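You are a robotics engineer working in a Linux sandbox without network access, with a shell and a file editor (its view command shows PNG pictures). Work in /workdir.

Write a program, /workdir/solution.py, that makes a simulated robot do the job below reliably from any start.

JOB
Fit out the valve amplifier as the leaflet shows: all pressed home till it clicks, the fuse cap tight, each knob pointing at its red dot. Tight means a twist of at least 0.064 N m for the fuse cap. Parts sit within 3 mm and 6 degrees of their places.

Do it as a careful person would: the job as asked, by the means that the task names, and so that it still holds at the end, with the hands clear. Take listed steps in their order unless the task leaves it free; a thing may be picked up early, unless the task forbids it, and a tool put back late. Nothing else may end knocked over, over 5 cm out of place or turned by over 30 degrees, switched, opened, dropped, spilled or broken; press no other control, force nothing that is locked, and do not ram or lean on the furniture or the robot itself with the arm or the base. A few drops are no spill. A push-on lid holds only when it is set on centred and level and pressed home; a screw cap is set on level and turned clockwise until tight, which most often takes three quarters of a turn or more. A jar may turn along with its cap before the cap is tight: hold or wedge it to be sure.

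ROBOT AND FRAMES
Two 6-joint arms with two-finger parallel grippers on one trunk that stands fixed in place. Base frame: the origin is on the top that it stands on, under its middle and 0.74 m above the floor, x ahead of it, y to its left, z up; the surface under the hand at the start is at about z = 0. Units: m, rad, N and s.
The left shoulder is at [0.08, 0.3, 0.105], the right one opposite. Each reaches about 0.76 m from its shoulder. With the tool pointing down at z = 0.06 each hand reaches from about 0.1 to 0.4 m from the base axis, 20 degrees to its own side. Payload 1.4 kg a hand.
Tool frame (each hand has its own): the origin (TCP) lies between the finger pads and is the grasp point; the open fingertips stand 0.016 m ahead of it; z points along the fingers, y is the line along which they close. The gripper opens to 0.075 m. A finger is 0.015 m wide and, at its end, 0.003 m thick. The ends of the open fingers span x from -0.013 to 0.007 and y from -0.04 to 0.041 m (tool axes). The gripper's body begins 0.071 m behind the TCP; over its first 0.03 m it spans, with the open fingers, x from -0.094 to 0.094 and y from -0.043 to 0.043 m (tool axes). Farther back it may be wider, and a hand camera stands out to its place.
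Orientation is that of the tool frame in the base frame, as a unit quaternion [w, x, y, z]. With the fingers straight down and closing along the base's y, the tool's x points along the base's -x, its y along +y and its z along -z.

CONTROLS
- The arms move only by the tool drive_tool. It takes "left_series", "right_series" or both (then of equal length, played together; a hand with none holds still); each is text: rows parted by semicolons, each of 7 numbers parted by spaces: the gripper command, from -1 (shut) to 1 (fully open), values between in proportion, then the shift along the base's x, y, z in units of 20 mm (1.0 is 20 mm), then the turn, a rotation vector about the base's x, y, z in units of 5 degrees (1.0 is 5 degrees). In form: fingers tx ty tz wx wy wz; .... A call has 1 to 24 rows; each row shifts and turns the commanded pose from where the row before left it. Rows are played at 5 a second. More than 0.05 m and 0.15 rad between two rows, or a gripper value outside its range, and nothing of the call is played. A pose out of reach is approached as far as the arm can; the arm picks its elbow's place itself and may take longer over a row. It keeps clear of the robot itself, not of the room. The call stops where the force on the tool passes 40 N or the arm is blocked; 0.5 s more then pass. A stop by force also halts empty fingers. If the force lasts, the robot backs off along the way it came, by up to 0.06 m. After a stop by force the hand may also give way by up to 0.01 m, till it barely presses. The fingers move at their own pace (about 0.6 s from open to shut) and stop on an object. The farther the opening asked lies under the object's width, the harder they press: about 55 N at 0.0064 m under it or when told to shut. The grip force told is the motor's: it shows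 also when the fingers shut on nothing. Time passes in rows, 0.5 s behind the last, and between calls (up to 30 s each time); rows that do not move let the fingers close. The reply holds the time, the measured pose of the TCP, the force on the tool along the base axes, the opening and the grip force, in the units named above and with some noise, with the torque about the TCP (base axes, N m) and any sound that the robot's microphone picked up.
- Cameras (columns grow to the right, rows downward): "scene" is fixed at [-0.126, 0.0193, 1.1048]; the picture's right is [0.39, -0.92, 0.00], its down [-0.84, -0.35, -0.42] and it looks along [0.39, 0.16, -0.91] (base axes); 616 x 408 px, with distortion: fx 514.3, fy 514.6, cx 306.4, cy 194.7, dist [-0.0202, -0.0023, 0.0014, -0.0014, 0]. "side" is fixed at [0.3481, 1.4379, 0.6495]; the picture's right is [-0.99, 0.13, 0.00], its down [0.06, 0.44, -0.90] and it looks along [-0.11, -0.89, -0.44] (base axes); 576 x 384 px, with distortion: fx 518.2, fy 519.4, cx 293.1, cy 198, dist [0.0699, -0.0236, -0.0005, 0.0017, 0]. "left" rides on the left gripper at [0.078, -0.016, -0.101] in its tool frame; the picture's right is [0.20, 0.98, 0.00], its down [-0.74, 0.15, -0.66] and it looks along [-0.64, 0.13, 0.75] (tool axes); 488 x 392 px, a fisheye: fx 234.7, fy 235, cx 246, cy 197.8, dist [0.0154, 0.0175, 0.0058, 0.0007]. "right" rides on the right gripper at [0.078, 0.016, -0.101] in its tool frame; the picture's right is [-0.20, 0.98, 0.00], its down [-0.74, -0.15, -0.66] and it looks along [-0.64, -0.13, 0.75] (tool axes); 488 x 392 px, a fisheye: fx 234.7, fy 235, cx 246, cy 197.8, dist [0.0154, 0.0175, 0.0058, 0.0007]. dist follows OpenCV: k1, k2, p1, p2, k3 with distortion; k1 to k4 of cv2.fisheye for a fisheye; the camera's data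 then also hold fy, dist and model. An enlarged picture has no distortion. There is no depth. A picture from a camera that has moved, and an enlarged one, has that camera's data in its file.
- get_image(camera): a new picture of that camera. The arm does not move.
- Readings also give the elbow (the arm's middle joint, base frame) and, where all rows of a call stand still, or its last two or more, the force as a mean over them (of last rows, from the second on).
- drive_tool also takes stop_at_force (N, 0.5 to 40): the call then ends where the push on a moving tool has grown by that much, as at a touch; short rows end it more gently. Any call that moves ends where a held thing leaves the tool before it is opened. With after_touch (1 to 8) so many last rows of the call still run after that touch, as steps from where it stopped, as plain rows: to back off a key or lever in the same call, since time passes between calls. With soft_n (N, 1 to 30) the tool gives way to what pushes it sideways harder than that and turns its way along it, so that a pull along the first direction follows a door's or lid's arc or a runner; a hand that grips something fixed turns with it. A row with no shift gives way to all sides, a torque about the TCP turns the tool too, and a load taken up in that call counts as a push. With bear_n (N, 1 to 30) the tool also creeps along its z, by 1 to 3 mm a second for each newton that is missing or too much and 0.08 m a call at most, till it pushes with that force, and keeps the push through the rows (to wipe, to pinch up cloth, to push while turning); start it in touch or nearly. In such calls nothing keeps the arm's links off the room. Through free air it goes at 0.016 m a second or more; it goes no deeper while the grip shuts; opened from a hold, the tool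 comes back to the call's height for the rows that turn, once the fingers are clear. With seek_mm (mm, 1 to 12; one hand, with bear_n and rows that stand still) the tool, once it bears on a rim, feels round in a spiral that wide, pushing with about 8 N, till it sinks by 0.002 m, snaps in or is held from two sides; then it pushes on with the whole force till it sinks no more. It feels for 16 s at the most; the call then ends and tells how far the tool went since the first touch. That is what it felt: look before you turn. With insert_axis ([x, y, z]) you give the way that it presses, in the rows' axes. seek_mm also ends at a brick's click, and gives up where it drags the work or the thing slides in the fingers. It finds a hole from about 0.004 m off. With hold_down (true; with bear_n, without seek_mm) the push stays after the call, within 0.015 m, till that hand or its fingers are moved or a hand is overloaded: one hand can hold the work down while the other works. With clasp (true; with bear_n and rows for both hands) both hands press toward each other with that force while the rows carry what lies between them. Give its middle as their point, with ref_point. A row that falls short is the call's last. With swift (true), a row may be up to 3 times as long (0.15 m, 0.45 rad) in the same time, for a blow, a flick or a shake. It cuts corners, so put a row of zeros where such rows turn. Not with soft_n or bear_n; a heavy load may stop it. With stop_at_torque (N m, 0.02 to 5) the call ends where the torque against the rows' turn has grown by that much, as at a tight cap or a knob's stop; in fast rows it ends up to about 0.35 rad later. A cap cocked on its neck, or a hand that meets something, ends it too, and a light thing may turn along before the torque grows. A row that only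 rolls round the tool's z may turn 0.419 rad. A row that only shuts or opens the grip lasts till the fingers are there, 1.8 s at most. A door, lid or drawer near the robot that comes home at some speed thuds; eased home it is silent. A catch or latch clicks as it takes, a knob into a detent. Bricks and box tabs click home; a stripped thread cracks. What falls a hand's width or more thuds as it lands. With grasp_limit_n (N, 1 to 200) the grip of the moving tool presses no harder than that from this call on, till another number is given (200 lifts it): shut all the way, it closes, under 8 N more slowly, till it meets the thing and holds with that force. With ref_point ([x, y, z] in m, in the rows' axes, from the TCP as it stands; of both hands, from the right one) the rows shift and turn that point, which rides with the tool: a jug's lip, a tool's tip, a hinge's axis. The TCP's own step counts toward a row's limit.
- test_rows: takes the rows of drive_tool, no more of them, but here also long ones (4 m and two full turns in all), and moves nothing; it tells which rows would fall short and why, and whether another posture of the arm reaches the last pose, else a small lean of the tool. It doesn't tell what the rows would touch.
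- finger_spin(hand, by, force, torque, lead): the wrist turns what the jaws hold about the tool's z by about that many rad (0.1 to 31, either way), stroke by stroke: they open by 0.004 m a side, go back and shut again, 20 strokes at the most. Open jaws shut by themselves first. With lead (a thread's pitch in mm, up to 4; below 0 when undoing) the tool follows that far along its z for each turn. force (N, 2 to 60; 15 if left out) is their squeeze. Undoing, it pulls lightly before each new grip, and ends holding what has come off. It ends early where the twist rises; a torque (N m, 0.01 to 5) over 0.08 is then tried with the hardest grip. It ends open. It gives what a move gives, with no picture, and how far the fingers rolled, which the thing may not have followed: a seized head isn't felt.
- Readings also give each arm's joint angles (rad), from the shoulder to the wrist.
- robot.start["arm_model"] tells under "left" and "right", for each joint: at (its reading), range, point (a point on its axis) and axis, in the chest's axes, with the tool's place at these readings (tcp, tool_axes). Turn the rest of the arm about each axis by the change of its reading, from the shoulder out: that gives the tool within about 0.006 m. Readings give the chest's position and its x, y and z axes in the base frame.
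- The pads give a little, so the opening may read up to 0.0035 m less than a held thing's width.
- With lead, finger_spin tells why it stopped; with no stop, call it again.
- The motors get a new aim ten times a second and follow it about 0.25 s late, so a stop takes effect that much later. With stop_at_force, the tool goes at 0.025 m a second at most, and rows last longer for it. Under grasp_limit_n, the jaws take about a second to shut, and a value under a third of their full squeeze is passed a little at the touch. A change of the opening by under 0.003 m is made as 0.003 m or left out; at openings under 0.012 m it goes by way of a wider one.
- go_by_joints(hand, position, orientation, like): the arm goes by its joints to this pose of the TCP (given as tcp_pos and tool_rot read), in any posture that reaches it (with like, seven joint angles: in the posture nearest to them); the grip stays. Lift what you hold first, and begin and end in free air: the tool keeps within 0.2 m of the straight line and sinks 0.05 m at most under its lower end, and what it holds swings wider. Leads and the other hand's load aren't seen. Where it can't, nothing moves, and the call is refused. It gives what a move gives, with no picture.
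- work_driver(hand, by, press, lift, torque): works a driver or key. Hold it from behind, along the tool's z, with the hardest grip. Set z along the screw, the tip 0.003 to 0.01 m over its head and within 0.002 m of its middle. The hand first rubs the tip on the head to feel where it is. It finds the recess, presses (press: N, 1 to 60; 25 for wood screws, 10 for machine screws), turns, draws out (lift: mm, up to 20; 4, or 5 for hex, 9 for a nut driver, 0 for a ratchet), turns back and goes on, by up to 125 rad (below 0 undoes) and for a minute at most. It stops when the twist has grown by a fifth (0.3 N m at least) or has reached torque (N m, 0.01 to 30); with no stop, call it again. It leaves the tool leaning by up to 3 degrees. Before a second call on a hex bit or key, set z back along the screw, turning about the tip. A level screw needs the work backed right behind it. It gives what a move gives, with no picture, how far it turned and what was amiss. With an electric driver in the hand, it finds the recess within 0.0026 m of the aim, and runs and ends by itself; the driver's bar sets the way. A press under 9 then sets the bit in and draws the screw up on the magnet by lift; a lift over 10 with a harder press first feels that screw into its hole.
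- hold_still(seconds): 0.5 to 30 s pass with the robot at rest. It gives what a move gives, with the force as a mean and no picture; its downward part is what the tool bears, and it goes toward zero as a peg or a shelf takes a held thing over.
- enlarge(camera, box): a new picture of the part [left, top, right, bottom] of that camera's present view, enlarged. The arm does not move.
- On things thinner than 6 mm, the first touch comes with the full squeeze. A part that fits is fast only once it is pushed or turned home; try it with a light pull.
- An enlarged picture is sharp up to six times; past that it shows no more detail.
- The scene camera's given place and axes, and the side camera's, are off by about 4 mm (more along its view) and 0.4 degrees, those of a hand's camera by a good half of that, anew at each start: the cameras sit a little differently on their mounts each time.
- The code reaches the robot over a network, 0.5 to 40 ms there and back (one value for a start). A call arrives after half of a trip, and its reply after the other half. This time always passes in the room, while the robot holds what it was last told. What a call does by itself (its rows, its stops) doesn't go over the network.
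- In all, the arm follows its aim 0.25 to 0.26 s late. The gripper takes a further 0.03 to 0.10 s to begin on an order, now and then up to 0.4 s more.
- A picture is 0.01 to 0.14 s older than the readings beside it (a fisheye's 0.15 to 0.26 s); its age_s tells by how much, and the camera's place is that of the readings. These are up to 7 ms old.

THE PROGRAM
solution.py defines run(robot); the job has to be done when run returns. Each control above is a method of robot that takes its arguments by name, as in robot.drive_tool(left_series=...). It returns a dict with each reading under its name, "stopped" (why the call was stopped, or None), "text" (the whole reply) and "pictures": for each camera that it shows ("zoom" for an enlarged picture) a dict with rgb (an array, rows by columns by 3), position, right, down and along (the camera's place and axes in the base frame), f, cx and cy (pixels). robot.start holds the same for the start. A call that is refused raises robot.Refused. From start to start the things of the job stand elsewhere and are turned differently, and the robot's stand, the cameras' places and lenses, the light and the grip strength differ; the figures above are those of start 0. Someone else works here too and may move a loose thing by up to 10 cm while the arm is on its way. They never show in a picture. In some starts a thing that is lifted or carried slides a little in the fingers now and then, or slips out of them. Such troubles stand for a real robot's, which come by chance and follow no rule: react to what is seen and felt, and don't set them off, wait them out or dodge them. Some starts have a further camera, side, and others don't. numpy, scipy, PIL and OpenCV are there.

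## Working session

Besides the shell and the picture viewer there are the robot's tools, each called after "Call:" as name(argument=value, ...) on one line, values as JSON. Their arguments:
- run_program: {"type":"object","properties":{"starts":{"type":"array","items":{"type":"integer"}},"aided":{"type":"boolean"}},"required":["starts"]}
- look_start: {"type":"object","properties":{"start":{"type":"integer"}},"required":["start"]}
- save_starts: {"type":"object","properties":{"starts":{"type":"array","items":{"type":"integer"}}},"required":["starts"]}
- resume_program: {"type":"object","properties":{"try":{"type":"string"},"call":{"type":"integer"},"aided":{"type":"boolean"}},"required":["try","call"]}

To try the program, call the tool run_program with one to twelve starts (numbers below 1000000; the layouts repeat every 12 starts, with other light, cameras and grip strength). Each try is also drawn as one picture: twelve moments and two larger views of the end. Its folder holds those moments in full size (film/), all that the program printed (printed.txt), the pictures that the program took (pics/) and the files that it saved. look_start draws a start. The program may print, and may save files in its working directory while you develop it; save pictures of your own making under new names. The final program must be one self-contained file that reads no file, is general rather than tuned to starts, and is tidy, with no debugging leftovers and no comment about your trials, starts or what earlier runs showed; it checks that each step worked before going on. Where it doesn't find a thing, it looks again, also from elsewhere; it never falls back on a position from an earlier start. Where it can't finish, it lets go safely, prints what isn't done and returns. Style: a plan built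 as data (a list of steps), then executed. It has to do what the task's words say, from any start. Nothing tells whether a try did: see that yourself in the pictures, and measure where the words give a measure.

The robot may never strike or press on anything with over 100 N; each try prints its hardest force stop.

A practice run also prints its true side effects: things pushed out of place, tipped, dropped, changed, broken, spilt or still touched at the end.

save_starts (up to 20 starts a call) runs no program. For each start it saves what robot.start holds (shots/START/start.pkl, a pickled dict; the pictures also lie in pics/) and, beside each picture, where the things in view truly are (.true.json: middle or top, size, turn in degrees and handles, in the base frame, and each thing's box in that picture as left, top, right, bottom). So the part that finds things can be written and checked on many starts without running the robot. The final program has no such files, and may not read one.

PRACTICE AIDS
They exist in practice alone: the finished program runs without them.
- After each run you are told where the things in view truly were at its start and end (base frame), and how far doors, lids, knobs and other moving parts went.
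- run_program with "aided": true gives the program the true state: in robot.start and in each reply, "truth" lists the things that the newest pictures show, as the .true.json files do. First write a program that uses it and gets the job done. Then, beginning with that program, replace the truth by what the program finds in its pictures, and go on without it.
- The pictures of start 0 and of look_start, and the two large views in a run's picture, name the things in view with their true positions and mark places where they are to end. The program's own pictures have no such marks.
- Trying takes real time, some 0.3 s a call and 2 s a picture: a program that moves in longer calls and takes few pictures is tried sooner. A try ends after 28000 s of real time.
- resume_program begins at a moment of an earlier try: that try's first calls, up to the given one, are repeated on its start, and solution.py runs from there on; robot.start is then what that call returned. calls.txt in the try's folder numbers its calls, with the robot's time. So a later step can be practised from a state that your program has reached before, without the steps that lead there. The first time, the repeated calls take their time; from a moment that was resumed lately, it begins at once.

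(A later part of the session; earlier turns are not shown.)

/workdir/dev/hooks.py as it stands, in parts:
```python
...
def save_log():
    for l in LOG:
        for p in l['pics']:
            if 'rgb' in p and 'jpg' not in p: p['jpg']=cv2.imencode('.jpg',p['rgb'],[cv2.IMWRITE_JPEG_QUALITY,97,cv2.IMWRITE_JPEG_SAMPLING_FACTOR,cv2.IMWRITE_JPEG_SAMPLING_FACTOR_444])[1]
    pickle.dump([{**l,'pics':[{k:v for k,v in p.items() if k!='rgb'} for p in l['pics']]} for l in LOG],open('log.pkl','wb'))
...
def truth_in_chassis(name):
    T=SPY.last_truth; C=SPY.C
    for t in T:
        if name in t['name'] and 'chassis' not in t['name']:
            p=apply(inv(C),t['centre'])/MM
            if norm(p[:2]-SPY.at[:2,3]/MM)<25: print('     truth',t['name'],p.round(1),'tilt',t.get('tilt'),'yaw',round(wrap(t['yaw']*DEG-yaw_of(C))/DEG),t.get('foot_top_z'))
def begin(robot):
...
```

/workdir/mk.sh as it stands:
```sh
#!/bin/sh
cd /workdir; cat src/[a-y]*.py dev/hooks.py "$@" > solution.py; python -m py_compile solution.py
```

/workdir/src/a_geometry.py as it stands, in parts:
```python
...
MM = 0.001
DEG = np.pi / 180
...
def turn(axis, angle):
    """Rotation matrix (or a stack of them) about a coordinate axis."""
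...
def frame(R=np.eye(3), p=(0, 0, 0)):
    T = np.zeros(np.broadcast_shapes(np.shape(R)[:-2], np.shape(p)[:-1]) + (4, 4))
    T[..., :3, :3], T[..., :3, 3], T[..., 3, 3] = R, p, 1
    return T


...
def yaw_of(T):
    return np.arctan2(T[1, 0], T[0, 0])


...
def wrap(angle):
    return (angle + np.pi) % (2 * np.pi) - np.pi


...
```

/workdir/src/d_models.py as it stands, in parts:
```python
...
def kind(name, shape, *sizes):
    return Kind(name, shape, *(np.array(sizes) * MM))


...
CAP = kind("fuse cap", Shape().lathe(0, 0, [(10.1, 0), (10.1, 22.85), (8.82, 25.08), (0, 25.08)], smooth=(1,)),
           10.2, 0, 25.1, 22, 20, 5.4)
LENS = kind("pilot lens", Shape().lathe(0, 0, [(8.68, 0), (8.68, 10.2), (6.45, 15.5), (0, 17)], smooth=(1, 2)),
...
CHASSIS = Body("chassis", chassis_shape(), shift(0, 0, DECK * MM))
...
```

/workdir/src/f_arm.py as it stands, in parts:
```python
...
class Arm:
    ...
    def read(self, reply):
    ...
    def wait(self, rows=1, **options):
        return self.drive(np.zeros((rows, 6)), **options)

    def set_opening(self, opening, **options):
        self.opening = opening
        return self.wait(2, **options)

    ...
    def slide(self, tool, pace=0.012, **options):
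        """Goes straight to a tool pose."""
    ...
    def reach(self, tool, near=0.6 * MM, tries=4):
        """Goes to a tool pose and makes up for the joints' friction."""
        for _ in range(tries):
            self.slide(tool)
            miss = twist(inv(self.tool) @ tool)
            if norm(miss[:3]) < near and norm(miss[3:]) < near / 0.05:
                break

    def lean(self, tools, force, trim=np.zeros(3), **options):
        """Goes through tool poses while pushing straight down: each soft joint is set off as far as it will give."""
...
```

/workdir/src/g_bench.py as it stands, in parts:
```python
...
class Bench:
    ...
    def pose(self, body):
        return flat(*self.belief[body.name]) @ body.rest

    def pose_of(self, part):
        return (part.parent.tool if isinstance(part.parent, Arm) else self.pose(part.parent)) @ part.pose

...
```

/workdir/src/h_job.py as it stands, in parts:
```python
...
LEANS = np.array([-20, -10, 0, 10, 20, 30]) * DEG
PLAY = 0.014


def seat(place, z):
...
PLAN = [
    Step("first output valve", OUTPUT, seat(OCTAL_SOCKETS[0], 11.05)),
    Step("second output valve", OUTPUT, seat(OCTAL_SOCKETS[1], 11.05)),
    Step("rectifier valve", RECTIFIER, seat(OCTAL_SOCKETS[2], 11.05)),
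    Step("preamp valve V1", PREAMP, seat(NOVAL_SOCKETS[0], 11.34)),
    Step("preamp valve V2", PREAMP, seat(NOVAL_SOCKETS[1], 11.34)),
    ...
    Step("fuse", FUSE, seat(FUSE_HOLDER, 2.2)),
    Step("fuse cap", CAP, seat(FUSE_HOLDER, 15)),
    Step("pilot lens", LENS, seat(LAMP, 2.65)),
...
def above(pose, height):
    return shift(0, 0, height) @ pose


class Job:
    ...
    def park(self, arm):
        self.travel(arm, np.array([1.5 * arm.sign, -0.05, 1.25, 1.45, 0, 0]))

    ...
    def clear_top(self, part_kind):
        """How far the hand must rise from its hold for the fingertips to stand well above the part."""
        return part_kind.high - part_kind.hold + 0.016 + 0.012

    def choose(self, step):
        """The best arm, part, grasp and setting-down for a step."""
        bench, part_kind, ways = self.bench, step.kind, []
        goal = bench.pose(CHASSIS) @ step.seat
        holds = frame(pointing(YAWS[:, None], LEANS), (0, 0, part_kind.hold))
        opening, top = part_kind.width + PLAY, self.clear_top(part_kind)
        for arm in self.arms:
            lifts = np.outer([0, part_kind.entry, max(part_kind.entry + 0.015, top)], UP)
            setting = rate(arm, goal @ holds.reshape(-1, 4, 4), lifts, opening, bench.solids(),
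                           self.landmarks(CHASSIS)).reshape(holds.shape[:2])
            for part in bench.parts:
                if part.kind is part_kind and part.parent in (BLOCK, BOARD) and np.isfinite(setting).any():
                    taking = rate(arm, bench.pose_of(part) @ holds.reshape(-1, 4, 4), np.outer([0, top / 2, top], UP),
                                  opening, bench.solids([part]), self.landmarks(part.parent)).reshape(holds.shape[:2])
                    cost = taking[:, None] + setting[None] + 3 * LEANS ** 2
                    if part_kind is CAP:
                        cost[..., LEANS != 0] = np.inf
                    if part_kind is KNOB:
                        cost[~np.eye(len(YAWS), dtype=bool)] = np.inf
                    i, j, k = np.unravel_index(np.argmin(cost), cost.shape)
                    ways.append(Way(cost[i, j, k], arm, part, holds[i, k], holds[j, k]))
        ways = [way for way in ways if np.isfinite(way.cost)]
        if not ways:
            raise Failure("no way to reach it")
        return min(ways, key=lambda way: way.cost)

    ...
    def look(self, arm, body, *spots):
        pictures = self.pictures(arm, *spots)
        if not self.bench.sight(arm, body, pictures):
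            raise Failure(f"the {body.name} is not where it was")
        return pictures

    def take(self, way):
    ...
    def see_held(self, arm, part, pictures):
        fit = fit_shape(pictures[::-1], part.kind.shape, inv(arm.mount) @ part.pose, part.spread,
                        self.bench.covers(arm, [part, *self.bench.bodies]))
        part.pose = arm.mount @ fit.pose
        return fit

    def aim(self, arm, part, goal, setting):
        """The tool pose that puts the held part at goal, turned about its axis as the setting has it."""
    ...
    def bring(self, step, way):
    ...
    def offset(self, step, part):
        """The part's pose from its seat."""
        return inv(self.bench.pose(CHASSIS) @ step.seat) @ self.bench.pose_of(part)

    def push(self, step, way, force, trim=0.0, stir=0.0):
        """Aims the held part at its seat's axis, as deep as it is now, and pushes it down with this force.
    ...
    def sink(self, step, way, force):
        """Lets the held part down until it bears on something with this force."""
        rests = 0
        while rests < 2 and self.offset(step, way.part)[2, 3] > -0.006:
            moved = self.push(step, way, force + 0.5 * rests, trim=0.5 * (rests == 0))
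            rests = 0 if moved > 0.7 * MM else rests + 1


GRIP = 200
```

View /tmp/a.png

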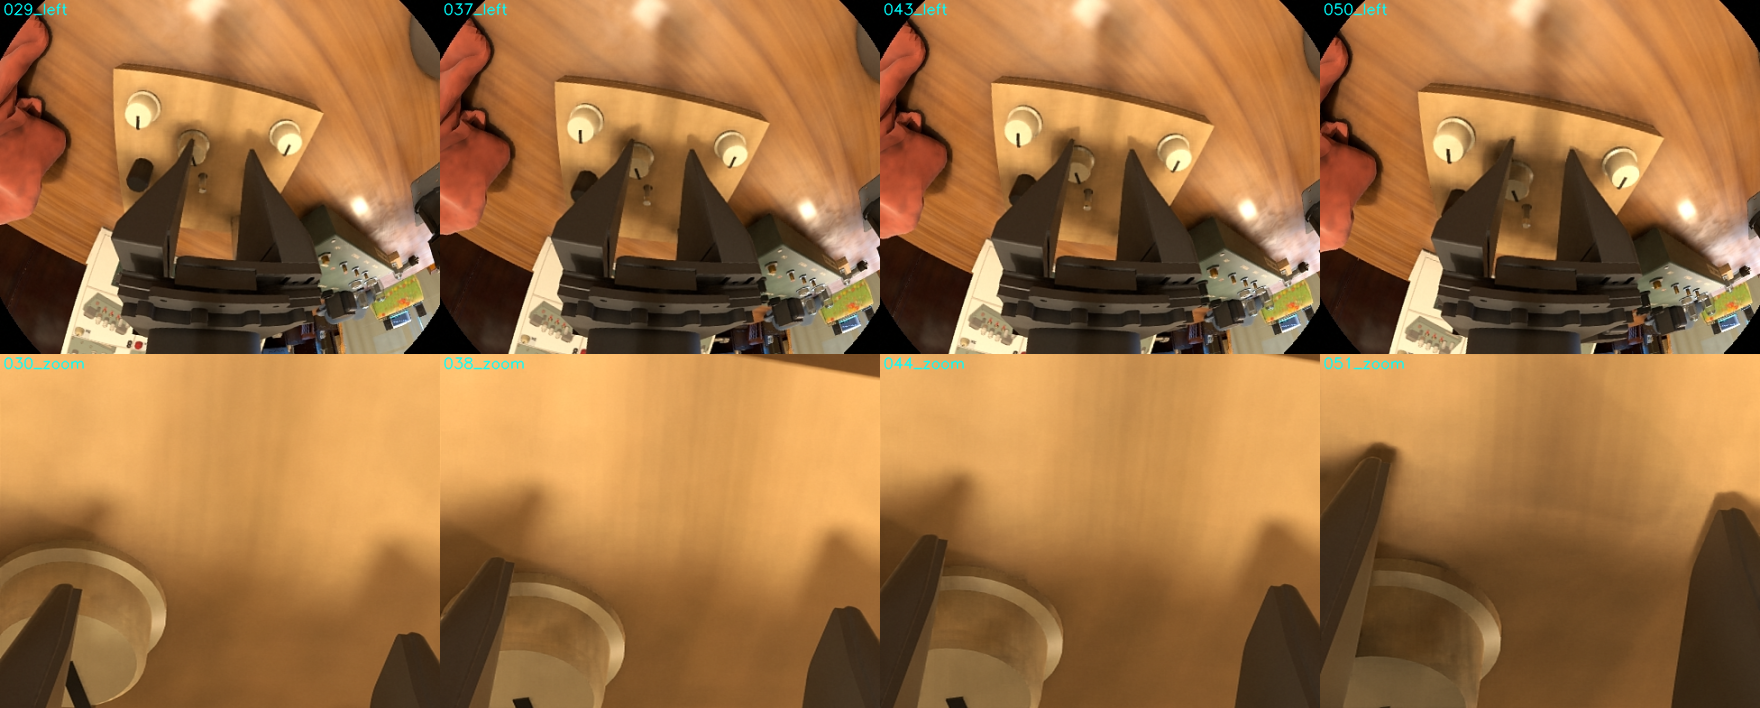

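```bash
cd /workdir && sed -i 's/10.2, 0, 25.1, 22, 20, 5.4)/10.2, 0, 25.1, 22, 20, 2.4)/' src/d_models.py && sed -i 's/seat(FUSE_HOLDER, 15)/seat(FUSE_HOLDER, 18)/' src/h_job.py && cat > dev/x6.py <<'E'
def run(robot):
    global VERB,GRIP
    VERB=False
    try:
        job=begin(robot)
        for step in (PLAN[7],PLAN[8]):
            way=job.choose(step); SPY.at=step.seat
            arm,part=way.arm,way.part; s=arm.side
            print('==',step.label,arm.side,round(way.cost,2),'lean',np.degrees(np.arccos(-way.grasp[2,2])).round(),'call',SPY.n)
            for a in job.arms:
                if a is not arm and abs(a.q[0]-1.5*a.sign)>0.1: job.park(a)
            job.take(way); job.bring(step,way)
            def rel():
                P=job.offset(step,part); return f"{(P[:3,3]/MM).round(1)} tilt {(P[:2,2]/DEG).round(1)} yaw {yaw_of(P)/DEG:.1f}"
            nm={'fuse':'ceramic','fuse cap':'fuse cap','knob':'knob'}[part.kind.name]
            def state(tag):
                pics=job.look(arm,CHASSIS,(part.kind,job.bench.pose_of(part))); f=job.see_held(arm,part,pics)
                print('    part vs seat',tag,rel(),round(f.share,2)); truth_in_chassis(nm)
            H=lambda: job.offset(step,part)[2,3]
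            job.sink(step,way,2)
            for k,r in enumerate((3,4,4,5,5,6,4,5,6)):
                if H()<part.kind.entry-1.5*MM: break
                if k%2==1: state('rim')
                job.push(step,way,2,trim=0.7,stir=r*MM); job.sink(step,way,2)
            print('   SEARCHES',k,rel())
            job.push(step,way,0)
            if part.kind is CAP:
                state('on')
                opts=[{},{'torque':0.1},{'torque':0.15}][{2:0,9:1,5:2}.get(round(job.bench.pose(CHASSIS)[1,3]*1000),0) if 0 else int(np.argmin(abs(np.array([0.084,-0.221,0.278])-job.bench.pose(CHASSIS)[1,3])))]
                print(opts)
                for by in (1,1,2,3,4,4,4,4,4,4):
                    q=arm.q.copy(); t=arm.wait()['time']
                    r=arm.read(SPY.finger_spin(hand=s,by=by,lead=1.5,**opts)); arm.opening=arm.width
                    print('   spin',by,'q6',q[5].round(2),'->',arm.q[5].round(2),'dt',round(r['time']-t,1),rel(),'w',arm.width)
                    print('      ',[l for l in r['text'].split('\n') if not l.startswith(('left_','right_','chest','time'))],[k for k in r if not k.startswith(('left','right','chest'))])
                    SPY.get_image(camera=s); truth_in_chassis(nm)
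            arm.set_opening(part.kind.width+PLAY); arm.wait(1)
            part.parent,part.pose=CHASSIS,step.seat
            arm.slide(above(arm.tool,job.clear_top(part.kind)))
            job.look(arm,CHASSIS,(part.kind,job.bench.pose_of(part))); truth_in_chassis(nm)
    except Failure as e: print('FAIL',e)
    finally: save_log()
    print('\n'*1500)
E
./mk.sh dev/x6.py
```

```text
(no output)
```

Call:
run_program(starts=[2,9,5], aided=true)

```text
start 2: the program ran to its end; ended at 314 s after 198 calls; force stops 0; side effects: none; picture: runs/017_start2/film.png
truly, at the start (base frame, m): valve amplifier chassis middle [0.302, 0.084, 0.057], turned -99.0 degrees; ceramic fuse middle [0.241, -0.215, 0.024], turned -96.0 degrees; output valve middle [0.185, 0.385, 0.052], turned -90.0 degrees; output valve middle [0.305, 0.385, 0.052], turned -90.0 degrees; rectifier valve middle [0.245, 0.315, 0.056], turned -90.0 degrees; preamp valve middle [0.18, 0.315, 0.042], turned -90.0 degrees; valve shield middle [0.308, -0.164, 0.052], turned -96.0 degrees; preamp valve middle [0.31, 0.315, 0.042], turned -90.0 degrees; valve shield middle [0.297, -0.279, 0.052], turned -96.0 degrees; pointer knob middle [0.185, -0.151, 0.029], turned -96.0 degrees; pointer knob middle [0.179, -0.209, 0.029], turned -96.0 degrees; pointer knob middle [0.173, -0.267, 0.029], turned -96.0 degrees; fuse cap middle [0.235, -0.273, 0.033], turned -96.0 degrees; pilot lens middle [0.247, -0.158, 0.029], turned -96.0 degrees; valve block middle [0.245, 0.35, 0.01], turned -90.0 degrees; red band t-shirt middle [0.377, -0.473, 0.037], its own corners (two of the hem, then the upper outer ends) [[0.436, -0.447, 0.001], [0.386, -0.494, 0.001], [0.272, -0.461, 0.006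], [0.351, -0.432, 0.001]], the middle of its top edge [0.365, -0.459, 0.076], 16% lying open
truly, at the end (base frame, m): valve amplifier chassis middle [0.302, 0.084, 0.057], turned -99.0 degrees; ceramic fuse middle [0.275, -0.013, 0.075], turned -39.0 degrees; output valve middle [0.185, 0.385, 0.052], turned -90.0 degrees; output valve middle [0.305, 0.385, 0.052], turned -90.0 degrees; rectifier valve middle [0.245, 0.315, 0.056], turned -90.0 degrees; preamp valve middle [0.18, 0.315, 0.042], turned -90.0 degrees; valve shield middle [0.308, -0.164, 0.052], turned -96.0 degrees; preamp valve middle [0.31, 0.315, 0.042], turned -90.0 degrees; valve shield middle [0.297, -0.279, 0.052], turned -96.0 degrees; pointer knob middle [0.185, -0.151, 0.029], turned -96.0 degrees; pointer knob middle [0.179, -0.209, 0.029], turned -96.0 degrees; pointer knob middle [0.173, -0.267, 0.029], turned -96.0 degrees; fuse cap middle [0.275, -0.013, 0.085], turned -152.0 degrees; pilot lens middle [0.247, -0.158, 0.029], turned -96.0 degrees; amplifier parts board middle [0.241, -0.215, 0.01], turned -96.0 degrees; amplifier leaflet middle [0.554, -0.063, 0.133], turned -96.0 degrees
    truth fuse cap [100.  -11.5  85. ] tilt 0 yaw -53 [0.073, 0.098]
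   !188 finger_spin ['fingers rolled: 0.0', 'strokes: 0', 'stopped: the jaws are shut, and hold nothing']
   spin 4 q6 -1.21 -> -1.21 dt 2.0 [-1.6 -0.7 17.7] tilt [-0.6 -1.5] yaw 4.4 w 0.0
       ['fingers rolled: 0.0', 'strokes: 0', 'stopped: the jaws are shut, and hold nothing'] ['stopped', 'text', 'time', 'fingers rolled', 'strokes', 'truth', 'pictures']
     truth fuse cap [100.  -11.5  85. ] tilt 0 yaw -53 [0.073, 0.098]
   !191 finger_spin ['fingers rolled: 0.0', 'strokes: 0', 'stopped: the jaws are shut, and hold nothing']
   spin 4 q6 -1.21 -> -1.21 dt 2.0 [-1.7 -0.7 17.7] tilt [-0.6 -1.5] yaw 4.4 w 0.0
       ['fingers rolled: 0.0', 'strokes: 0', 'stopped: the jaws are shut, and hold nothing'] ['stopped', 'text', 'time', 'fingers rolled', 'strokes', 'truth', 'pictures']
     truth fuse cap [100.  -11.5  85. ] tilt 0 yaw -53 [0.073, 0.098]
     truth fuse cap [100.  -11.5  85. ] tilt 0 yaw -53 [0.073, 0.098]

start 9: the program ran to its end; ended at 242 s after 204 calls; force stops 0; side effects: none; picture: runs/017_start9/film.png
truly, at the start (base frame, m): valve amplifier chassis middle [0.291, -0.221, 0.057], turned -74.0 degrees; ceramic fuse middle [0.267, -0.551, 0.024], turned -110.0 degrees; output valve middle [0.125, 0.148, 0.015], turned -43.0 degrees; output valve middle [0.305, 0.085, 0.052], turned -90.0 degrees; rectifier valve middle [0.245, 0.015, 0.056], turned -90.0 degrees; preamp valve middle [0.18, 0.015, 0.042], turned -90.0 degrees; valve shield middle [0.346, -0.518, 0.052], turned -110.0 degrees; preamp valve middle [0.31, 0.015, 0.042], turned -90.0 degrees; valve shield middle [0.306, -0.627, 0.052], turned -110.0 degrees; pointer knob middle [0.229, -0.476, 0.029], turned -110.0 degrees; pointer knob middle [0.209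, -0.53, 0.029], turned -110.0 degrees; pointer knob middle [0.189, -0.585, 0.029], turned -110.0 degrees; fuse cap middle [0.248, -0.606, 0.033], turned -110.0 degrees; pilot lens middle [0.287, -0.497, 0.029], turned -110.0 degrees; blue shorts middle [0.414, 0.347, 0.031], its own corners (two of the hem, then the upper outer ends) [[0.381, 0.294, 0.001], [0.481, 0.255, 0.001], [0.483, 0.431, 0.001], [0.352, 0.374, 0.002]], the middle of its top edge [0.329, 0.432, 0.001], 20% lying open; amplifier leaflet middle [0.566, -0.413, 0.133], turned -95.0 degrees
truly, at the end (base frame, m): valve amplifier chassis middle [0.291, -0.221, 0.057], turned -74.0 degrees; ceramic fuse middle [0.308, -0.32, 0.075], turned -104.0 degrees; output valve middle [0.125, 0.148, 0.015], turned -43.0 degrees; output valve middle [0.305, 0.085, 0.052], turned -90.0 degrees; rectifier valve middle [0.245, 0.015, 0.056], turned -90.0 degrees; preamp valve middle [0.18, 0.015, 0.042], turned -90.0 degrees; valve shield middle [0.346, -0.518, 0.052], turned -110.0 degrees; preamp valve middle [0.31, 0.015, 0.042], turned -90.0 degrees; valve shield middle [0.306, -0.627, 0.052], turned -110.0 degrees; pointer knob middle [0.229, -0.476, 0.029], turned -110.0 degrees; pointer knob middle [0.209, -0.53, 0.029], turned -110.0 degrees; pointer knob middle [0.189, -0.585, 0.029], turned -110.0 degrees; fuse cap middle [0.307, -0.32, 0.087], turned 171.0 degrees; pilot lens middle [0.287, -0.497, 0.029], turned -110.0 degrees; amplifier parts board middle [0.267, -0.551, 0.01], turned -110.0 degrees; amplifier leaflet middle [0.566, -0.413, 0.133], turned -95.0 degrees
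']
     truth fuse cap [ 99.6 -11.9  87. ] tilt 0 yaw -116 [0.074, 0.099]
   !194 finger_spin ['fingers rolled: 0.0', 'strokes: 0', 'stopped: the jaws are shut, and hold nothing']
   spin 4 q6 1.6 -> 1.6 dt 2.0 [ 1.7  0.1 17.6] tilt [ 1.2 -1.1] yaw 9.3 w 0.0
       ['fingers rolled: 0.0', 'strokes: 0', 'stopped: the jaws are shut, and hold nothing'] ['stopped', 'text', 'time', 'fingers rolled', 'strokes', 'truth', 'pictures']
     truth fuse cap [ 99.6 -11.9  87. ] tilt 0 yaw -116 [0.074, 0.099]
   !197 finger_spin ['fingers rolled: 0.0', 'strokes: 0', 'stopped: the jaws are shut, and hold nothing']
   spin 4 q6 1.6 -> 1.6 dt 2.1 [ 1.7  0.1 17.6] tilt [ 1.2 -1.1] yaw 9.3 w 0.0
       ['fingers rolled: 0.0', 'strokes: 0', 'stopped: the jaws are shut, and hold nothing'] ['stopped', 'text', 'time', 'fingers rolled', 'strokes', 'truth', 'pictures']
     truth fuse cap [ 99.6 -11.9  87. ] tilt 0 yaw -116 [0.074, 0.099]
     truth fuse cap [ 99.6 -11.9  87. ] tilt 0 yaw -115 [0.074, 0.099]

start 5: the program ran to its end; ended at 296 s after 196 calls; force stops 0; side effects: none; picture: runs/017_start5/film.png
truly, at the start (base frame, m): valve amplifier chassis middle [0.252, 0.278, 0.057], turned -90.0 degrees; output valve middle [0.107, 0.595, 0.015], turned -100.0 degrees; output valve middle [0.305, 0.585, 0.052], turned -90.0 degrees; rectifier valve middle [0.245, 0.515, 0.056], turned -90.0 degrees; preamp valve middle [0.18, 0.515, 0.042], turned -90.0 degrees; valve shield middle [0.313, 0.032, 0.052], turned -85.0 degrees; preamp valve middle [0.31, 0.515, 0.042], turned -90.0 degrees; valve shield middle [0.323, -0.084, 0.052], turned -85.0 degrees; pointer knob middle [0.19, 0.022, 0.029], turned -85.0 degrees; pointer knob middle [0.194,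 -0.036, 0.029], turned -85.0 degrees; pointer knob middle [0.199, -0.093, 0.029], turned -85.0 degrees; fuse cap middle [0.261, -0.088, 0.033], turned -85.0 degrees; pilot lens middle [0.252, 0.027, 0.029], turned -85.0 degrees; red band t-shirt middle [0.377, -0.272, 0.037], its own corners (two of the hem, then the upper outer ends) [[0.436, -0.247, 0.001], [0.386, -0.294, 0.001], [0.271, -0.261, 0.006], [0.351, -0.232, 0.001]], the middle of its top edge [0.363, -0.254, 0.073], 17% lying open; amplifier leaflet middle [0.534, 0.087, 0.133], turned -92.0 degrees; valve block middle [0.245, 0.55, 0.01], turned -90.0 degrees
truly, at the end (base frame, m): valve amplifier chassis middle [0.252, 0.278, 0.057], turned -90.0 degrees; output valve middle [0.107, 0.595, 0.015], turned -100.0 degrees; output valve middle [0.305, 0.585, 0.052], turned -90.0 degrees; rectifier valve middle [0.245, 0.515, 0.056], turned -90.0 degrees; preamp valve middle [0.18, 0.515, 0.042], turned -90.0 degrees; valve shield middle [0.313, 0.032, 0.052], turned -85.0 degrees; preamp valve middle [0.31, 0.515, 0.042], turned -90.0 degrees; valve shield middle [0.323, -0.084, 0.052], turned -85.0 degrees; pointer knob middle [0.19, 0.022, 0.029], turned -85.0 degrees; pointer knob middle [0.194, -0.036, 0.029], turned -85.0 degrees; pointer knob middle [0.199, -0.093, 0.029], turned -85.0 degrees; fuse cap middle [0.239, 0.178, 0.086], turned -128.0 degrees; pilot lens middle [0.252, 0.027, 0.029], turned -85.0 degrees; amplifier parts board middle [0.256, -0.031, 0.01], turned -85.0 degrees; amplifier leaflet middle [0.534, 0.087, 0.133], turned -92.0 degrees; valve block middle [0.245, 0.55, 0.01], turned -90.0 degrees
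es']
     truth fuse cap [100. -13.  86.] tilt 0 yaw -38 [0.073, 0.098]
   !186 finger_spin ['fingers rolled: 0.0', 'strokes: 0', 'stopped: the jaws are shut, and hold nothing']
   spin 4 q6 -1.23 -> -1.23 dt 2.0 [-3.2 -3.8 22.2] tilt [-4.   3.7] yaw -156.3 w 0.0
       ['fingers rolled: 0.0', 'strokes: 0', 'stopped: the jaws are shut, and hold nothing'] ['stopped', 'text', 'time', 'fingers rolled', 'strokes', 'truth', 'pictures']
     truth fuse cap [100. -13.  86.] tilt 0 yaw -38 [0.073, 0.098]
   !189 finger_spin ['fingers rolled: 0.0', 'strokes: 0', 'stopped: the jaws are shut, and hold nothing']
   spin 4 q6 -1.23 -> -1.23 dt 2.1 [-3.2 -3.8 22.2] tilt [-4.   3.7] yaw -156.3 w 0.0
       ['fingers rolled: 0.0', 'strokes: 0', 'stopped: the jaws are shut, and hold nothing'] ['stopped', 'text', 'time', 'fingers rolled', 'strokes', 'truth', 'pictures']
     truth fuse cap [100. -13.  86.] tilt 0 yaw -38 [0.073, 0.098]
     truth fuse cap [100. -13.  86.] tilt 0 yaw -38 [0.073, 0.098]
```

```bash
cd /workdir && for s in 2 9 5; do echo "### $s"; grep -v '^$' runs/017_start$s/printed.txt | grep -v '^   !' | cut -c1-420 | tail -n +3 | head -42; done
```

```text
### 2
== fuse right 4.31 lean 0.0 call 21
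   SEARCHES 0 [ 0.1 -0.7 -0. ] tilt [-0.4  0.2] yaw 60.1
     truth ceramic fuse [100.  -11.5  75. ] tilt 0 yaw 60 [0.059, 0.091]
== fuse cap right 3.29 lean 0.0 call 86
    part vs seat rim [1.4 0.2 2.5] tilt [-0.9  0. ] yaw 30.2 0.5
     truth fuse cap [101.  -11.3  90. ] tilt 1 yaw 30 [0.077, 0.102]
    part vs seat rim [-0.7  0.4  2.4] tilt [-0.8 -0.1] yaw 30.2 0.47
     truth fuse cap [ 99.  -11.6  89. ] tilt 1 yaw 30 [0.077, 0.102]
   SEARCHES 4 [-0.1 -0.5 -0.2] tilt [-0.3  0.1] yaw 30.3
    part vs seat on [-0.   0.1 -0. ] tilt [-0.4 -0.8] yaw 30.2 0.51
     truth fuse cap [100.  -11.5  87. ] tilt 0 yaw 31 [0.075, 0.1]
{}
   spin 1 q6 -1.66 -> -0.7 dt 6.0 [ 0.2  0.4 -0.7] tilt [-1.6  0.1] yaw -27.0 w 0.0321
       ['fingers rolled: 0.995', 'strokes: 1'] ['stopped', 'text', 'time', 'fingers rolled', 'strokes', 'truth', 'pictures']
     truth fuse cap [100.  -11.5  87. ] tilt 0 yaw -26 [0.075, 0.1]
   spin 1 q6 -0.7 -> 0.19 dt 6.6 [ 0.9  0.1 -0.7] tilt [-1.2  1.5] yaw -84.1 w 0.0323
       ['fingers rolled: 0.995', 'strokes: 1'] ['stopped', 'text', 'time', 'fingers rolled', 'strokes', 'truth', 'pictures']
     truth fuse cap [100.  -11.5  87. ] tilt 0 yaw -83 [0.074, 0.099]
   spin 2 q6 0.19 -> 1.16 dt 68.7 [-0.5 -6.1 14. ] tilt [-0.8  1.8] yaw -143.9 w 0.0748
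       ['fingers rolled: 2.007', 'strokes: 4'] ['stopped', 'text', 'time', 'fingers rolled', 'strokes', 'truth', 'pictures']
     truth fuse cap [100.  -11.5  86. ] tilt 0 yaw 157 [0.074, 0.099]
   spin 3 q6 1.16 -> 1.02 dt 38.9 [ 0.6 -1.6 12.8] tilt [-0.8  1.6] yaw -135.8 w 0.0319
       ['fingers rolled: 3.002', 'strokes: 3'] ['stopped', 'text', 'time', 'fingers rolled', 'strokes', 'truth', 'pictures']
     truth fuse cap [100.  -11.5  86. ] tilt 0 yaw -13 [0.073, 0.098]
   spin 4 q6 1.02 -> -1.21 dt 19.7 [-1.5 -0.7 17.7] tilt [-0.6 -1.5] yaw 4.4 w 0.0
       ['fingers rolled: 0.698', 'strokes: 1', 'stopped: the grip shut on nothing'] ['stopped', 'text', 'time', 'fingers rolled', 'strokes', 'truth', 'pictures']
     truth fuse cap [100.  -11.5  85. ] tilt 0 yaw -53 [0.073, 0.098]
   spin 4 q6 -1.21 -> -1.21 dt 2.0 [-1.6 -0.7 17.7] tilt [-0.6 -1.5] yaw 4.4 w 0.0
       ['fingers rolled: 0.0', 'strokes: 0', 'stopped: the jaws are shut, and hold nothing'] ['stopped', 'text', 'time', 'fingers rolled', 'strokes', 'truth', 'pictures']
     truth fuse cap [100.  -11.5  85. ] tilt 0 yaw -53 [0.073, 0.098]
   spin 4 q6 -1.21 -> -1.21 dt 2.0 [-1.6 -0.7 17.7] tilt [-0.6 -1.5] yaw 4.4 w 0.0
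       ['fingers rolled: 0.0', 'strokes: 0', 'stopped: the jaws are shut, and hold nothing'] ['stopped', 'text', 'time', 'fingers rolled', 'strokes', 'truth', 'pictures']
     truth fuse cap [100.  -11.5  85. ] tilt 0 yaw -53 [0.073, 0.098]
   spin 4 q6 -1.21 -> -1.21 dt 2.1 [-1.6 -0.7 17.7] tilt [-0.6 -1.5] yaw 4.4 w 0.0
       ['fingers rolled: 0.0', 'strokes: 0', 'stopped: the jaws are shut, and hold nothing'] ['stopped', 'text', 'time', 'fingers rolled', 'strokes', 'truth', 'pictures']
     truth fuse cap [100.  -11.5  85. ] tilt 0 yaw -53 [0.073, 0.098]
   spin 4 q6 -1.21 -> -1.21 dt 2.0 [-1.6 -0.7 17.7] tilt [-0.6 -1.5] yaw 4.4 w 0.0
       ['fingers rolled: 0.0', 'strokes: 0', 'stopped: the jaws are shut, and hold nothing'] ['stopped', 'text', 'time', 'fingers rolled', 'strokes', 'truth', 'pictures']
     truth fuse cap [100.  -11.5  85. ] tilt 0 yaw -53 [0.073, 0.098]
   spin 4 q6 -1.21 -> -1.21 dt 2.0 [-1.7 -0.7 17.7] tilt [-0.6 -1.5] yaw 4.4 w 0.0
       ['fingers rolled: 0.0', 'strokes: 0', 'stopped: the jaws are shut, and hold nothing'] ['stopped', 'text', 'time', 'fingers rolled', 'strokes', 'truth', 'pictures']
     truth fuse cap [100.  -11.5  85. ] tilt 0 yaw -53 [0.073, 0.098]
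### 9
== fuse right 4.6 lean 0.0 call 21
    part vs seat rim [ 1.8 -1.6 18.7] tilt [-0.  -0.8] yaw -30.5 0.55
     truth ceramic fuse [102.2 -13.7  93. ] tilt 1 yaw -30 [0.077, 0.109]
   SEARCHES 2 [-0.2  0.1  0.6] tilt [0.2 0.5] yaw -30.2
     truth ceramic fuse [ 99.9 -10.9  75. ] tilt 0 yaw -30 [0.059, 0.091]
== fuse cap right 3.87 lean 0.0 call 104
   SEARCHES 1 [ 0.1 -0.9 -0.8] tilt [-0.5  0.7] yaw -0.6
    part vs seat on [-0.  -0.  -0.3] tilt [ 0.6 -0.4] yaw -0.6 0.53
     truth fuse cap [ 99.6 -11.9  87. ] tilt 0 yaw 0 [0.075, 0.1]
{'torque': 0.1}
   spin 1 q6 1.8 -> 0.67 dt 58.5 [ 0.4 -2.8 16. ] tilt [1.  2.1] yaw 66.7 w 0.0745
       ['fingers rolled: 0.995', 'strokes: 2'] ['stopped', 'text', 'time', 'fingers rolled', 'strokes', 'truth', 'pictures']
     truth fuse cap [ 99.6 -11.9  87. ] tilt 0 yaw -56 [0.075, 0.1]
   spin 1 q6 0.67 -> 1.6 dt 9.3 [ 1.3 -0.8 15.3] tilt [ 1.4 -0.5] yaw 9.7 w 0.0318
       ['fingers rolled: 0.995', 'strokes: 1'] ['stopped', 'text', 'time', 'fingers rolled', 'strokes', 'truth', 'pictures']
     truth fuse cap [ 99.6 -11.9  87. ] tilt 0 yaw -113 [0.074, 0.099]
   spin 2 q6 1.6 -> 1.6 dt 3.5 [ 1.7  0.1 17.6] tilt [ 1.2 -1.1] yaw 9.4 w 0.0
       ['fingers rolled: 0.0', 'strokes: 0', 'stopped: the jaws are shut, and hold nothing'] ['stopped', 'text', 'time', 'fingers rolled', 'strokes', 'truth', 'pictures']
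     truth fuse cap [ 99.6 -11.9  87. ] tilt 0 yaw -116 [0.074, 0.099]
   spin 3 q6 1.6 -> 1.6 dt 2.1 [ 1.7  0.1 17.6] tilt [ 1.2 -1.1] yaw 9.3 w 0.0
       ['fingers rolled: 0.0', 'strokes: 0', 'stopped: the jaws are shut, and hold nothing'] ['stopped', 'text', 'time', 'fingers rolled', 'strokes', 'truth', 'pictures']
     truth fuse cap [ 99.6 -11.9  87. ] tilt 0 yaw -116 [0.074, 0.099]
   spin 4 q6 1.6 -> 1.6 dt 2.0 [ 1.7  0.1 17.6] tilt [ 1.2 -1.1] yaw 9.3 w 0.0
       ['fingers rolled: 0.0', 'strokes: 0', 'stopped: the jaws are shut, and hold nothing'] ['stopped', 'text', 'time', 'fingers rolled', 'strokes', 'truth', 'pictures']
     truth fuse cap [ 99.6 -11.9  87. ] tilt 0 yaw -116 [0.074, 0.099]
   spin 4 q6 1.6 -> 1.6 dt 2.0 [ 1.7  0.1 17.6] tilt [ 1.2 -1.1] yaw 9.3 w 0.0
       ['fingers rolled: 0.0', 'strokes: 0', 'stopped: the jaws are shut, and hold nothing'] ['stopped', 'text', 'time', 'fingers rolled', 'strokes', 'truth', 'pictures']
     truth fuse cap [ 99.6 -11.9  87. ] tilt 0 yaw -116 [0.074, 0.099]
   spin 4 q6 1.6 -> 1.6 dt 2.0 [ 1.7  0.1 17.6] tilt [ 1.2 -1.1] yaw 9.3 w 0.0
       ['fingers rolled: 0.0', 'strokes: 0', 'stopped: the jaws are shut, and hold nothing'] ['stopped', 'text', 'time', 'fingers rolled', 'strokes', 'truth', 'pictures']
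     truth fuse cap [ 99.6 -11.9  87. ] tilt 0 yaw -116 [0.074, 0.099]
   spin 4 q6 1.6 -> 1.6 dt 2.0 [ 1.7  0.1 17.6] tilt [ 1.2 -1.1] yaw 9.3 w 0.0
       ['fingers rolled: 0.0', 'strokes: 0', 'stopped: the jaws are shut, and hold nothing'] ['stopped', 'text', 'time', 'fingers rolled', 'strokes', 'truth', 'pictures']
     truth fuse cap [ 99.6 -11.9  87. ] tilt 0 yaw -116 [0.074, 0.099]
   spin 4 q6 1.6 -> 1.6 dt 2.0 [ 1.7  0.1 17.6] tilt [ 1.2 -1.1] yaw 9.3 w 0.0
       ['fingers rolled: 0.0', 'strokes: 0', 'stopped: the jaws are shut, and hold nothing'] ['stopped', 'text', 'time', 'fingers rolled', 'strokes', 'truth', 'pictures']
     truth fuse cap [ 99.6 -11.9  87. ] tilt 0 yaw -116 [0.074, 0.099]
   spin 4 q6 1.6 -> 1.6 dt 2.1 [ 1.7  0.1 17.6] tilt [ 1.2 -1.1] yaw 9.3 w 0.0
       ['fingers rolled: 0.0', 'strokes: 0', 'stopped: the jaws are shut, and hold nothing'] ['stopped', 'text', 'time', 'fingers rolled', 'strokes', 'truth', 'pictures']
     truth fuse cap [ 99.6 -11.9  87. ] tilt 0 yaw -116 [0.074, 0.099]
     truth fuse cap [ 99.6 -11.9  87. ] tilt 0 yaw -115 [0.074, 0.099]
### 5
== fuse left 4.47 lean 0.0 call 21
   SEARCHES 1 [-0.1 -0.2  0.4] tilt [0.5 0.9] yaw -45.3
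     truth ceramic fuse [100. -12.  75.] tilt 0 yaw -45 [0.059, 0.091]
== fuse cap left 3.67 lean 0.0 call 98
   SEARCHES 1 [ 0.5 -0.6 -0.2] tilt [0.5 0.8] yaw 0.5
    part vs seat on [-0.2  0.2  0.2] tilt [ 0.7 -0.3] yaw 0.4 0.6
     truth fuse cap [100. -13.  87.] tilt 0 yaw 0 [0.075, 0.1]
{'torque': 0.15}
   spin 1 q6 1.87 -> 0.82 dt 20.6 [ 0.8 -0.5  1. ] tilt [0.7 0.9] yaw 63.7 w 0.0313
       ['fingers rolled: 0.995', 'strokes: 2'] ['stopped', 'text', 'time', 'fingers rolled', 'strokes', 'truth', 'pictures']
     truth fuse cap [100. -13.  87.] tilt 0 yaw -57 [0.074, 0.099]
   spin 1 q6 0.82 -> 0.78 dt 13.8 [0.4 0.2 1.1] tilt [0.2 1.2] yaw 67.4 w 0.032
       ['fingers rolled: 0.995', 'strokes: 2'] ['stopped', 'text', 'time', 'fingers rolled', 'strokes', 'truth', 'pictures']
     truth fuse cap [100. -13.  87.] tilt 0 yaw -112 [0.074, 0.099]
   spin 2 q6 0.78 -> 0.66 dt 23.4 [ 1.6 -0.2  1. ] tilt [0.3 1.2] yaw 74.8 w 0.032
       ['fingers rolled: 2.007', 'strokes: 3'] ['stopped', 'text', 'time', 'fingers rolled', 'strokes', 'truth', 'pictures']
     truth fuse cap [100. -13.  86.] tilt 0 yaw 134 [0.074, 0.099]
   spin 3 q6 0.66 -> 1.47 dt 38.1 [-8.  -6.   5.7] tilt [0.4 0.5] yaw 24.3 w 0.0748
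       ['fingers rolled: 3.002', 'strokes: 2'] ['stopped', 'text', 'time', 'fingers rolled', 'strokes', 'truth', 'pictures']
     truth fuse cap [100. -13.  86.] tilt 0 yaw -38 [0.073, 0.098]
   spin 4 q6 1.47 -> -1.22 dt 27.0 [-2.6 -7.1 24.4] tilt [-4.5  4.2] yaw -156.8 w 0.0748
       ['stopped: the force on the tool changed by as much as was asked; the commanded pose is now the measured one', 'fingers rolled: 0.0', 'strokes: 0'] ['stopped', 'text', 'time', 'fingers rolled', 'strokes', 'truth', 'pictures']
     truth fuse cap [100. -13.  86.] tilt 0 yaw -38 [0.073, 0.098]
   spin 4 q6 -1.22 -> -1.23 dt 6.5 [-3.2 -3.9 22.1] tilt [-4.   3.7] yaw -156.3 w 0.0
       ['fingers rolled: 0.0', 'strokes: 0', 'stopped: the jaws are shut, and hold nothing'] ['stopped', 'text', 'time', 'fingers rolled', 'strokes', 'truth', 'pictures']
     truth fuse cap [100. -13.  86.] tilt 0 yaw -38 [0.073, 0.098]
   spin 4 q6 -1.23 -> -1.23 dt 2.1 [-3.2 -3.9 22.2] tilt [-4.   3.7] yaw -156.3 w 0.0
       ['fingers rolled: 0.0', 'strokes: 0', 'stopped: the jaws are shut, and hold nothing'] ['stopped', 'text', 'time', 'fingers rolled', 'strokes', 'truth', 'pictures']
     truth fuse cap [100. -13.  86.] tilt 0 yaw -38 [0.073, 0.098]
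   spin 4 q6 -1.23 -> -1.23 dt 2.1 [-3.2 -3.9 22.2] tilt [-4.   3.7] yaw -156.3 w 0.0
       ['fingers rolled: 0.0', 'strokes: 0', 'stopped: the jaws are shut, and hold nothing'] ['stopped', 'text', 'time', 'fingers rolled', 'strokes', 'truth', 'pictures']
     truth fuse cap [100. -13.  86.] tilt 0 yaw -38 [0.073, 0.098]
   spin 4 q6 -1.23 -> -1.23 dt 2.0 [-3.2 -3.8 22.2] tilt [-4.   3.7] yaw -156.3 w 0.0
       ['fingers rolled: 0.0', 'strokes: 0', 'stopped: the jaws are shut, and hold nothing'] ['stopped', 'text', 'time', 'fingers rolled', 'strokes', 'truth', 'pictures']
     truth fuse cap [100. -13.  86.] tilt 0 yaw -38 [0.073, 0.098]
   spin 4 q6 -1.23 -> -1.23 dt 2.1 [-3.2 -3.8 22.2] tilt [-4.   3.7] yaw -156.3 w 0.0
       ['fingers rolled: 0.0', 'strokes: 0', 'stopped: the jaws are shut, and hold nothing'] ['stopped', 'text', 'time', 'fingers rolled', 'strokes', 'truth', 'pictures']
     truth fuse cap [100. -13.  86.] tilt 0 yaw -38 [0.073, 0.098]
     truth fuse cap [100. -13.  86.] tilt 0 yaw -38 [0.073, 0.098]
```

```bash
cd /workdir && python - <<'E'
p='src/h_job.py'; s=open(p).read()
s=s.replace('''                    if part_kind is CAP:
                        cost[..., LEANS != 0] = np.inf
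''','')
s=s.replace('''            for part in bench.parts:
                if part.kind is part_kind and''','''            if part_kind is CAP:
                setting[:, LEANS != 0] = np.inf
                setting = np.max([np.roll(setting, k, 0) for k in range(STROKE + 1)], 0)
            for part in bench.parts:
                if part.kind is part_kind and''')
s=s.replace("PLAY = 0.014\n","PLAY = 0.014\nSTROKE = 5\n")
open(p,'w').write(s)
s=open('dev/x6.py').read()
a=s.index("                opts=["); b=s.index("            arm.set_opening(part.kind.width+PLAY)")
s=s[:a]+'''                def tq(n=6): return np.mean([arm.wait()[s+'_ft_torque'][2] for _ in range(n)]).round(3)
                def tool(a): return job.aim(arm,part,above(job.bench.pose(CHASSIS)@step.seat,H()),frame(turn(2,-a))@way.setting)
                def regrip(g):
                    arm.lean([arm.tool],0); arm.set_opening(0.03); arm.reach(tool(0),tries=2); arm.set_opening(0,grasp_limit_n=g); arm.wait(3)
                g=16; tot=0; arm.set_opening(0,grasp_limit_n=g)
                for stroke in range(16):
                    r=arm.lean([tool(a*5*DEG) for a in range(16)],2,stop_at_torque=0.06)
                    a=wrap(yaw_of(tool(0))-yaw_of(arm.tool)); tot+=a/DEG
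                    print('   stroke',stroke,'turned',round(tot),'Tq',tq(),rel(),'ff',r[s+'_finger_force'],'w',arm.width,r['stopped']); SPY.get_image(camera=s); truth_in_chassis(nm)
                    regrip(g)
                    if r['stopped']: break
                for g in (16,16,25,40,200):
                    regrip(g); print('  grip',g,'rest',tq())
                    for a in (2,4,6,9,12,16,20,30,40,50):
                        r=arm.lean([tool(a*DEG)],2); T=tq(4); SPY.get_image(camera=s)
                        print('     ',a,'Tq',T,'ff',r[s+'_finger_force'],[(t['yaw'],t['foot_top_z']) for t in SPY.last_truth if nm in t['name']])
                arm.lean([arm.tool],0)
'''+s[b:]
s=s.replace("'\\n'*1500","' '*1500")
open('dev/x6.py','w').write(s)
E
./mk.sh dev/x6.py
```

```text
(no output)
```

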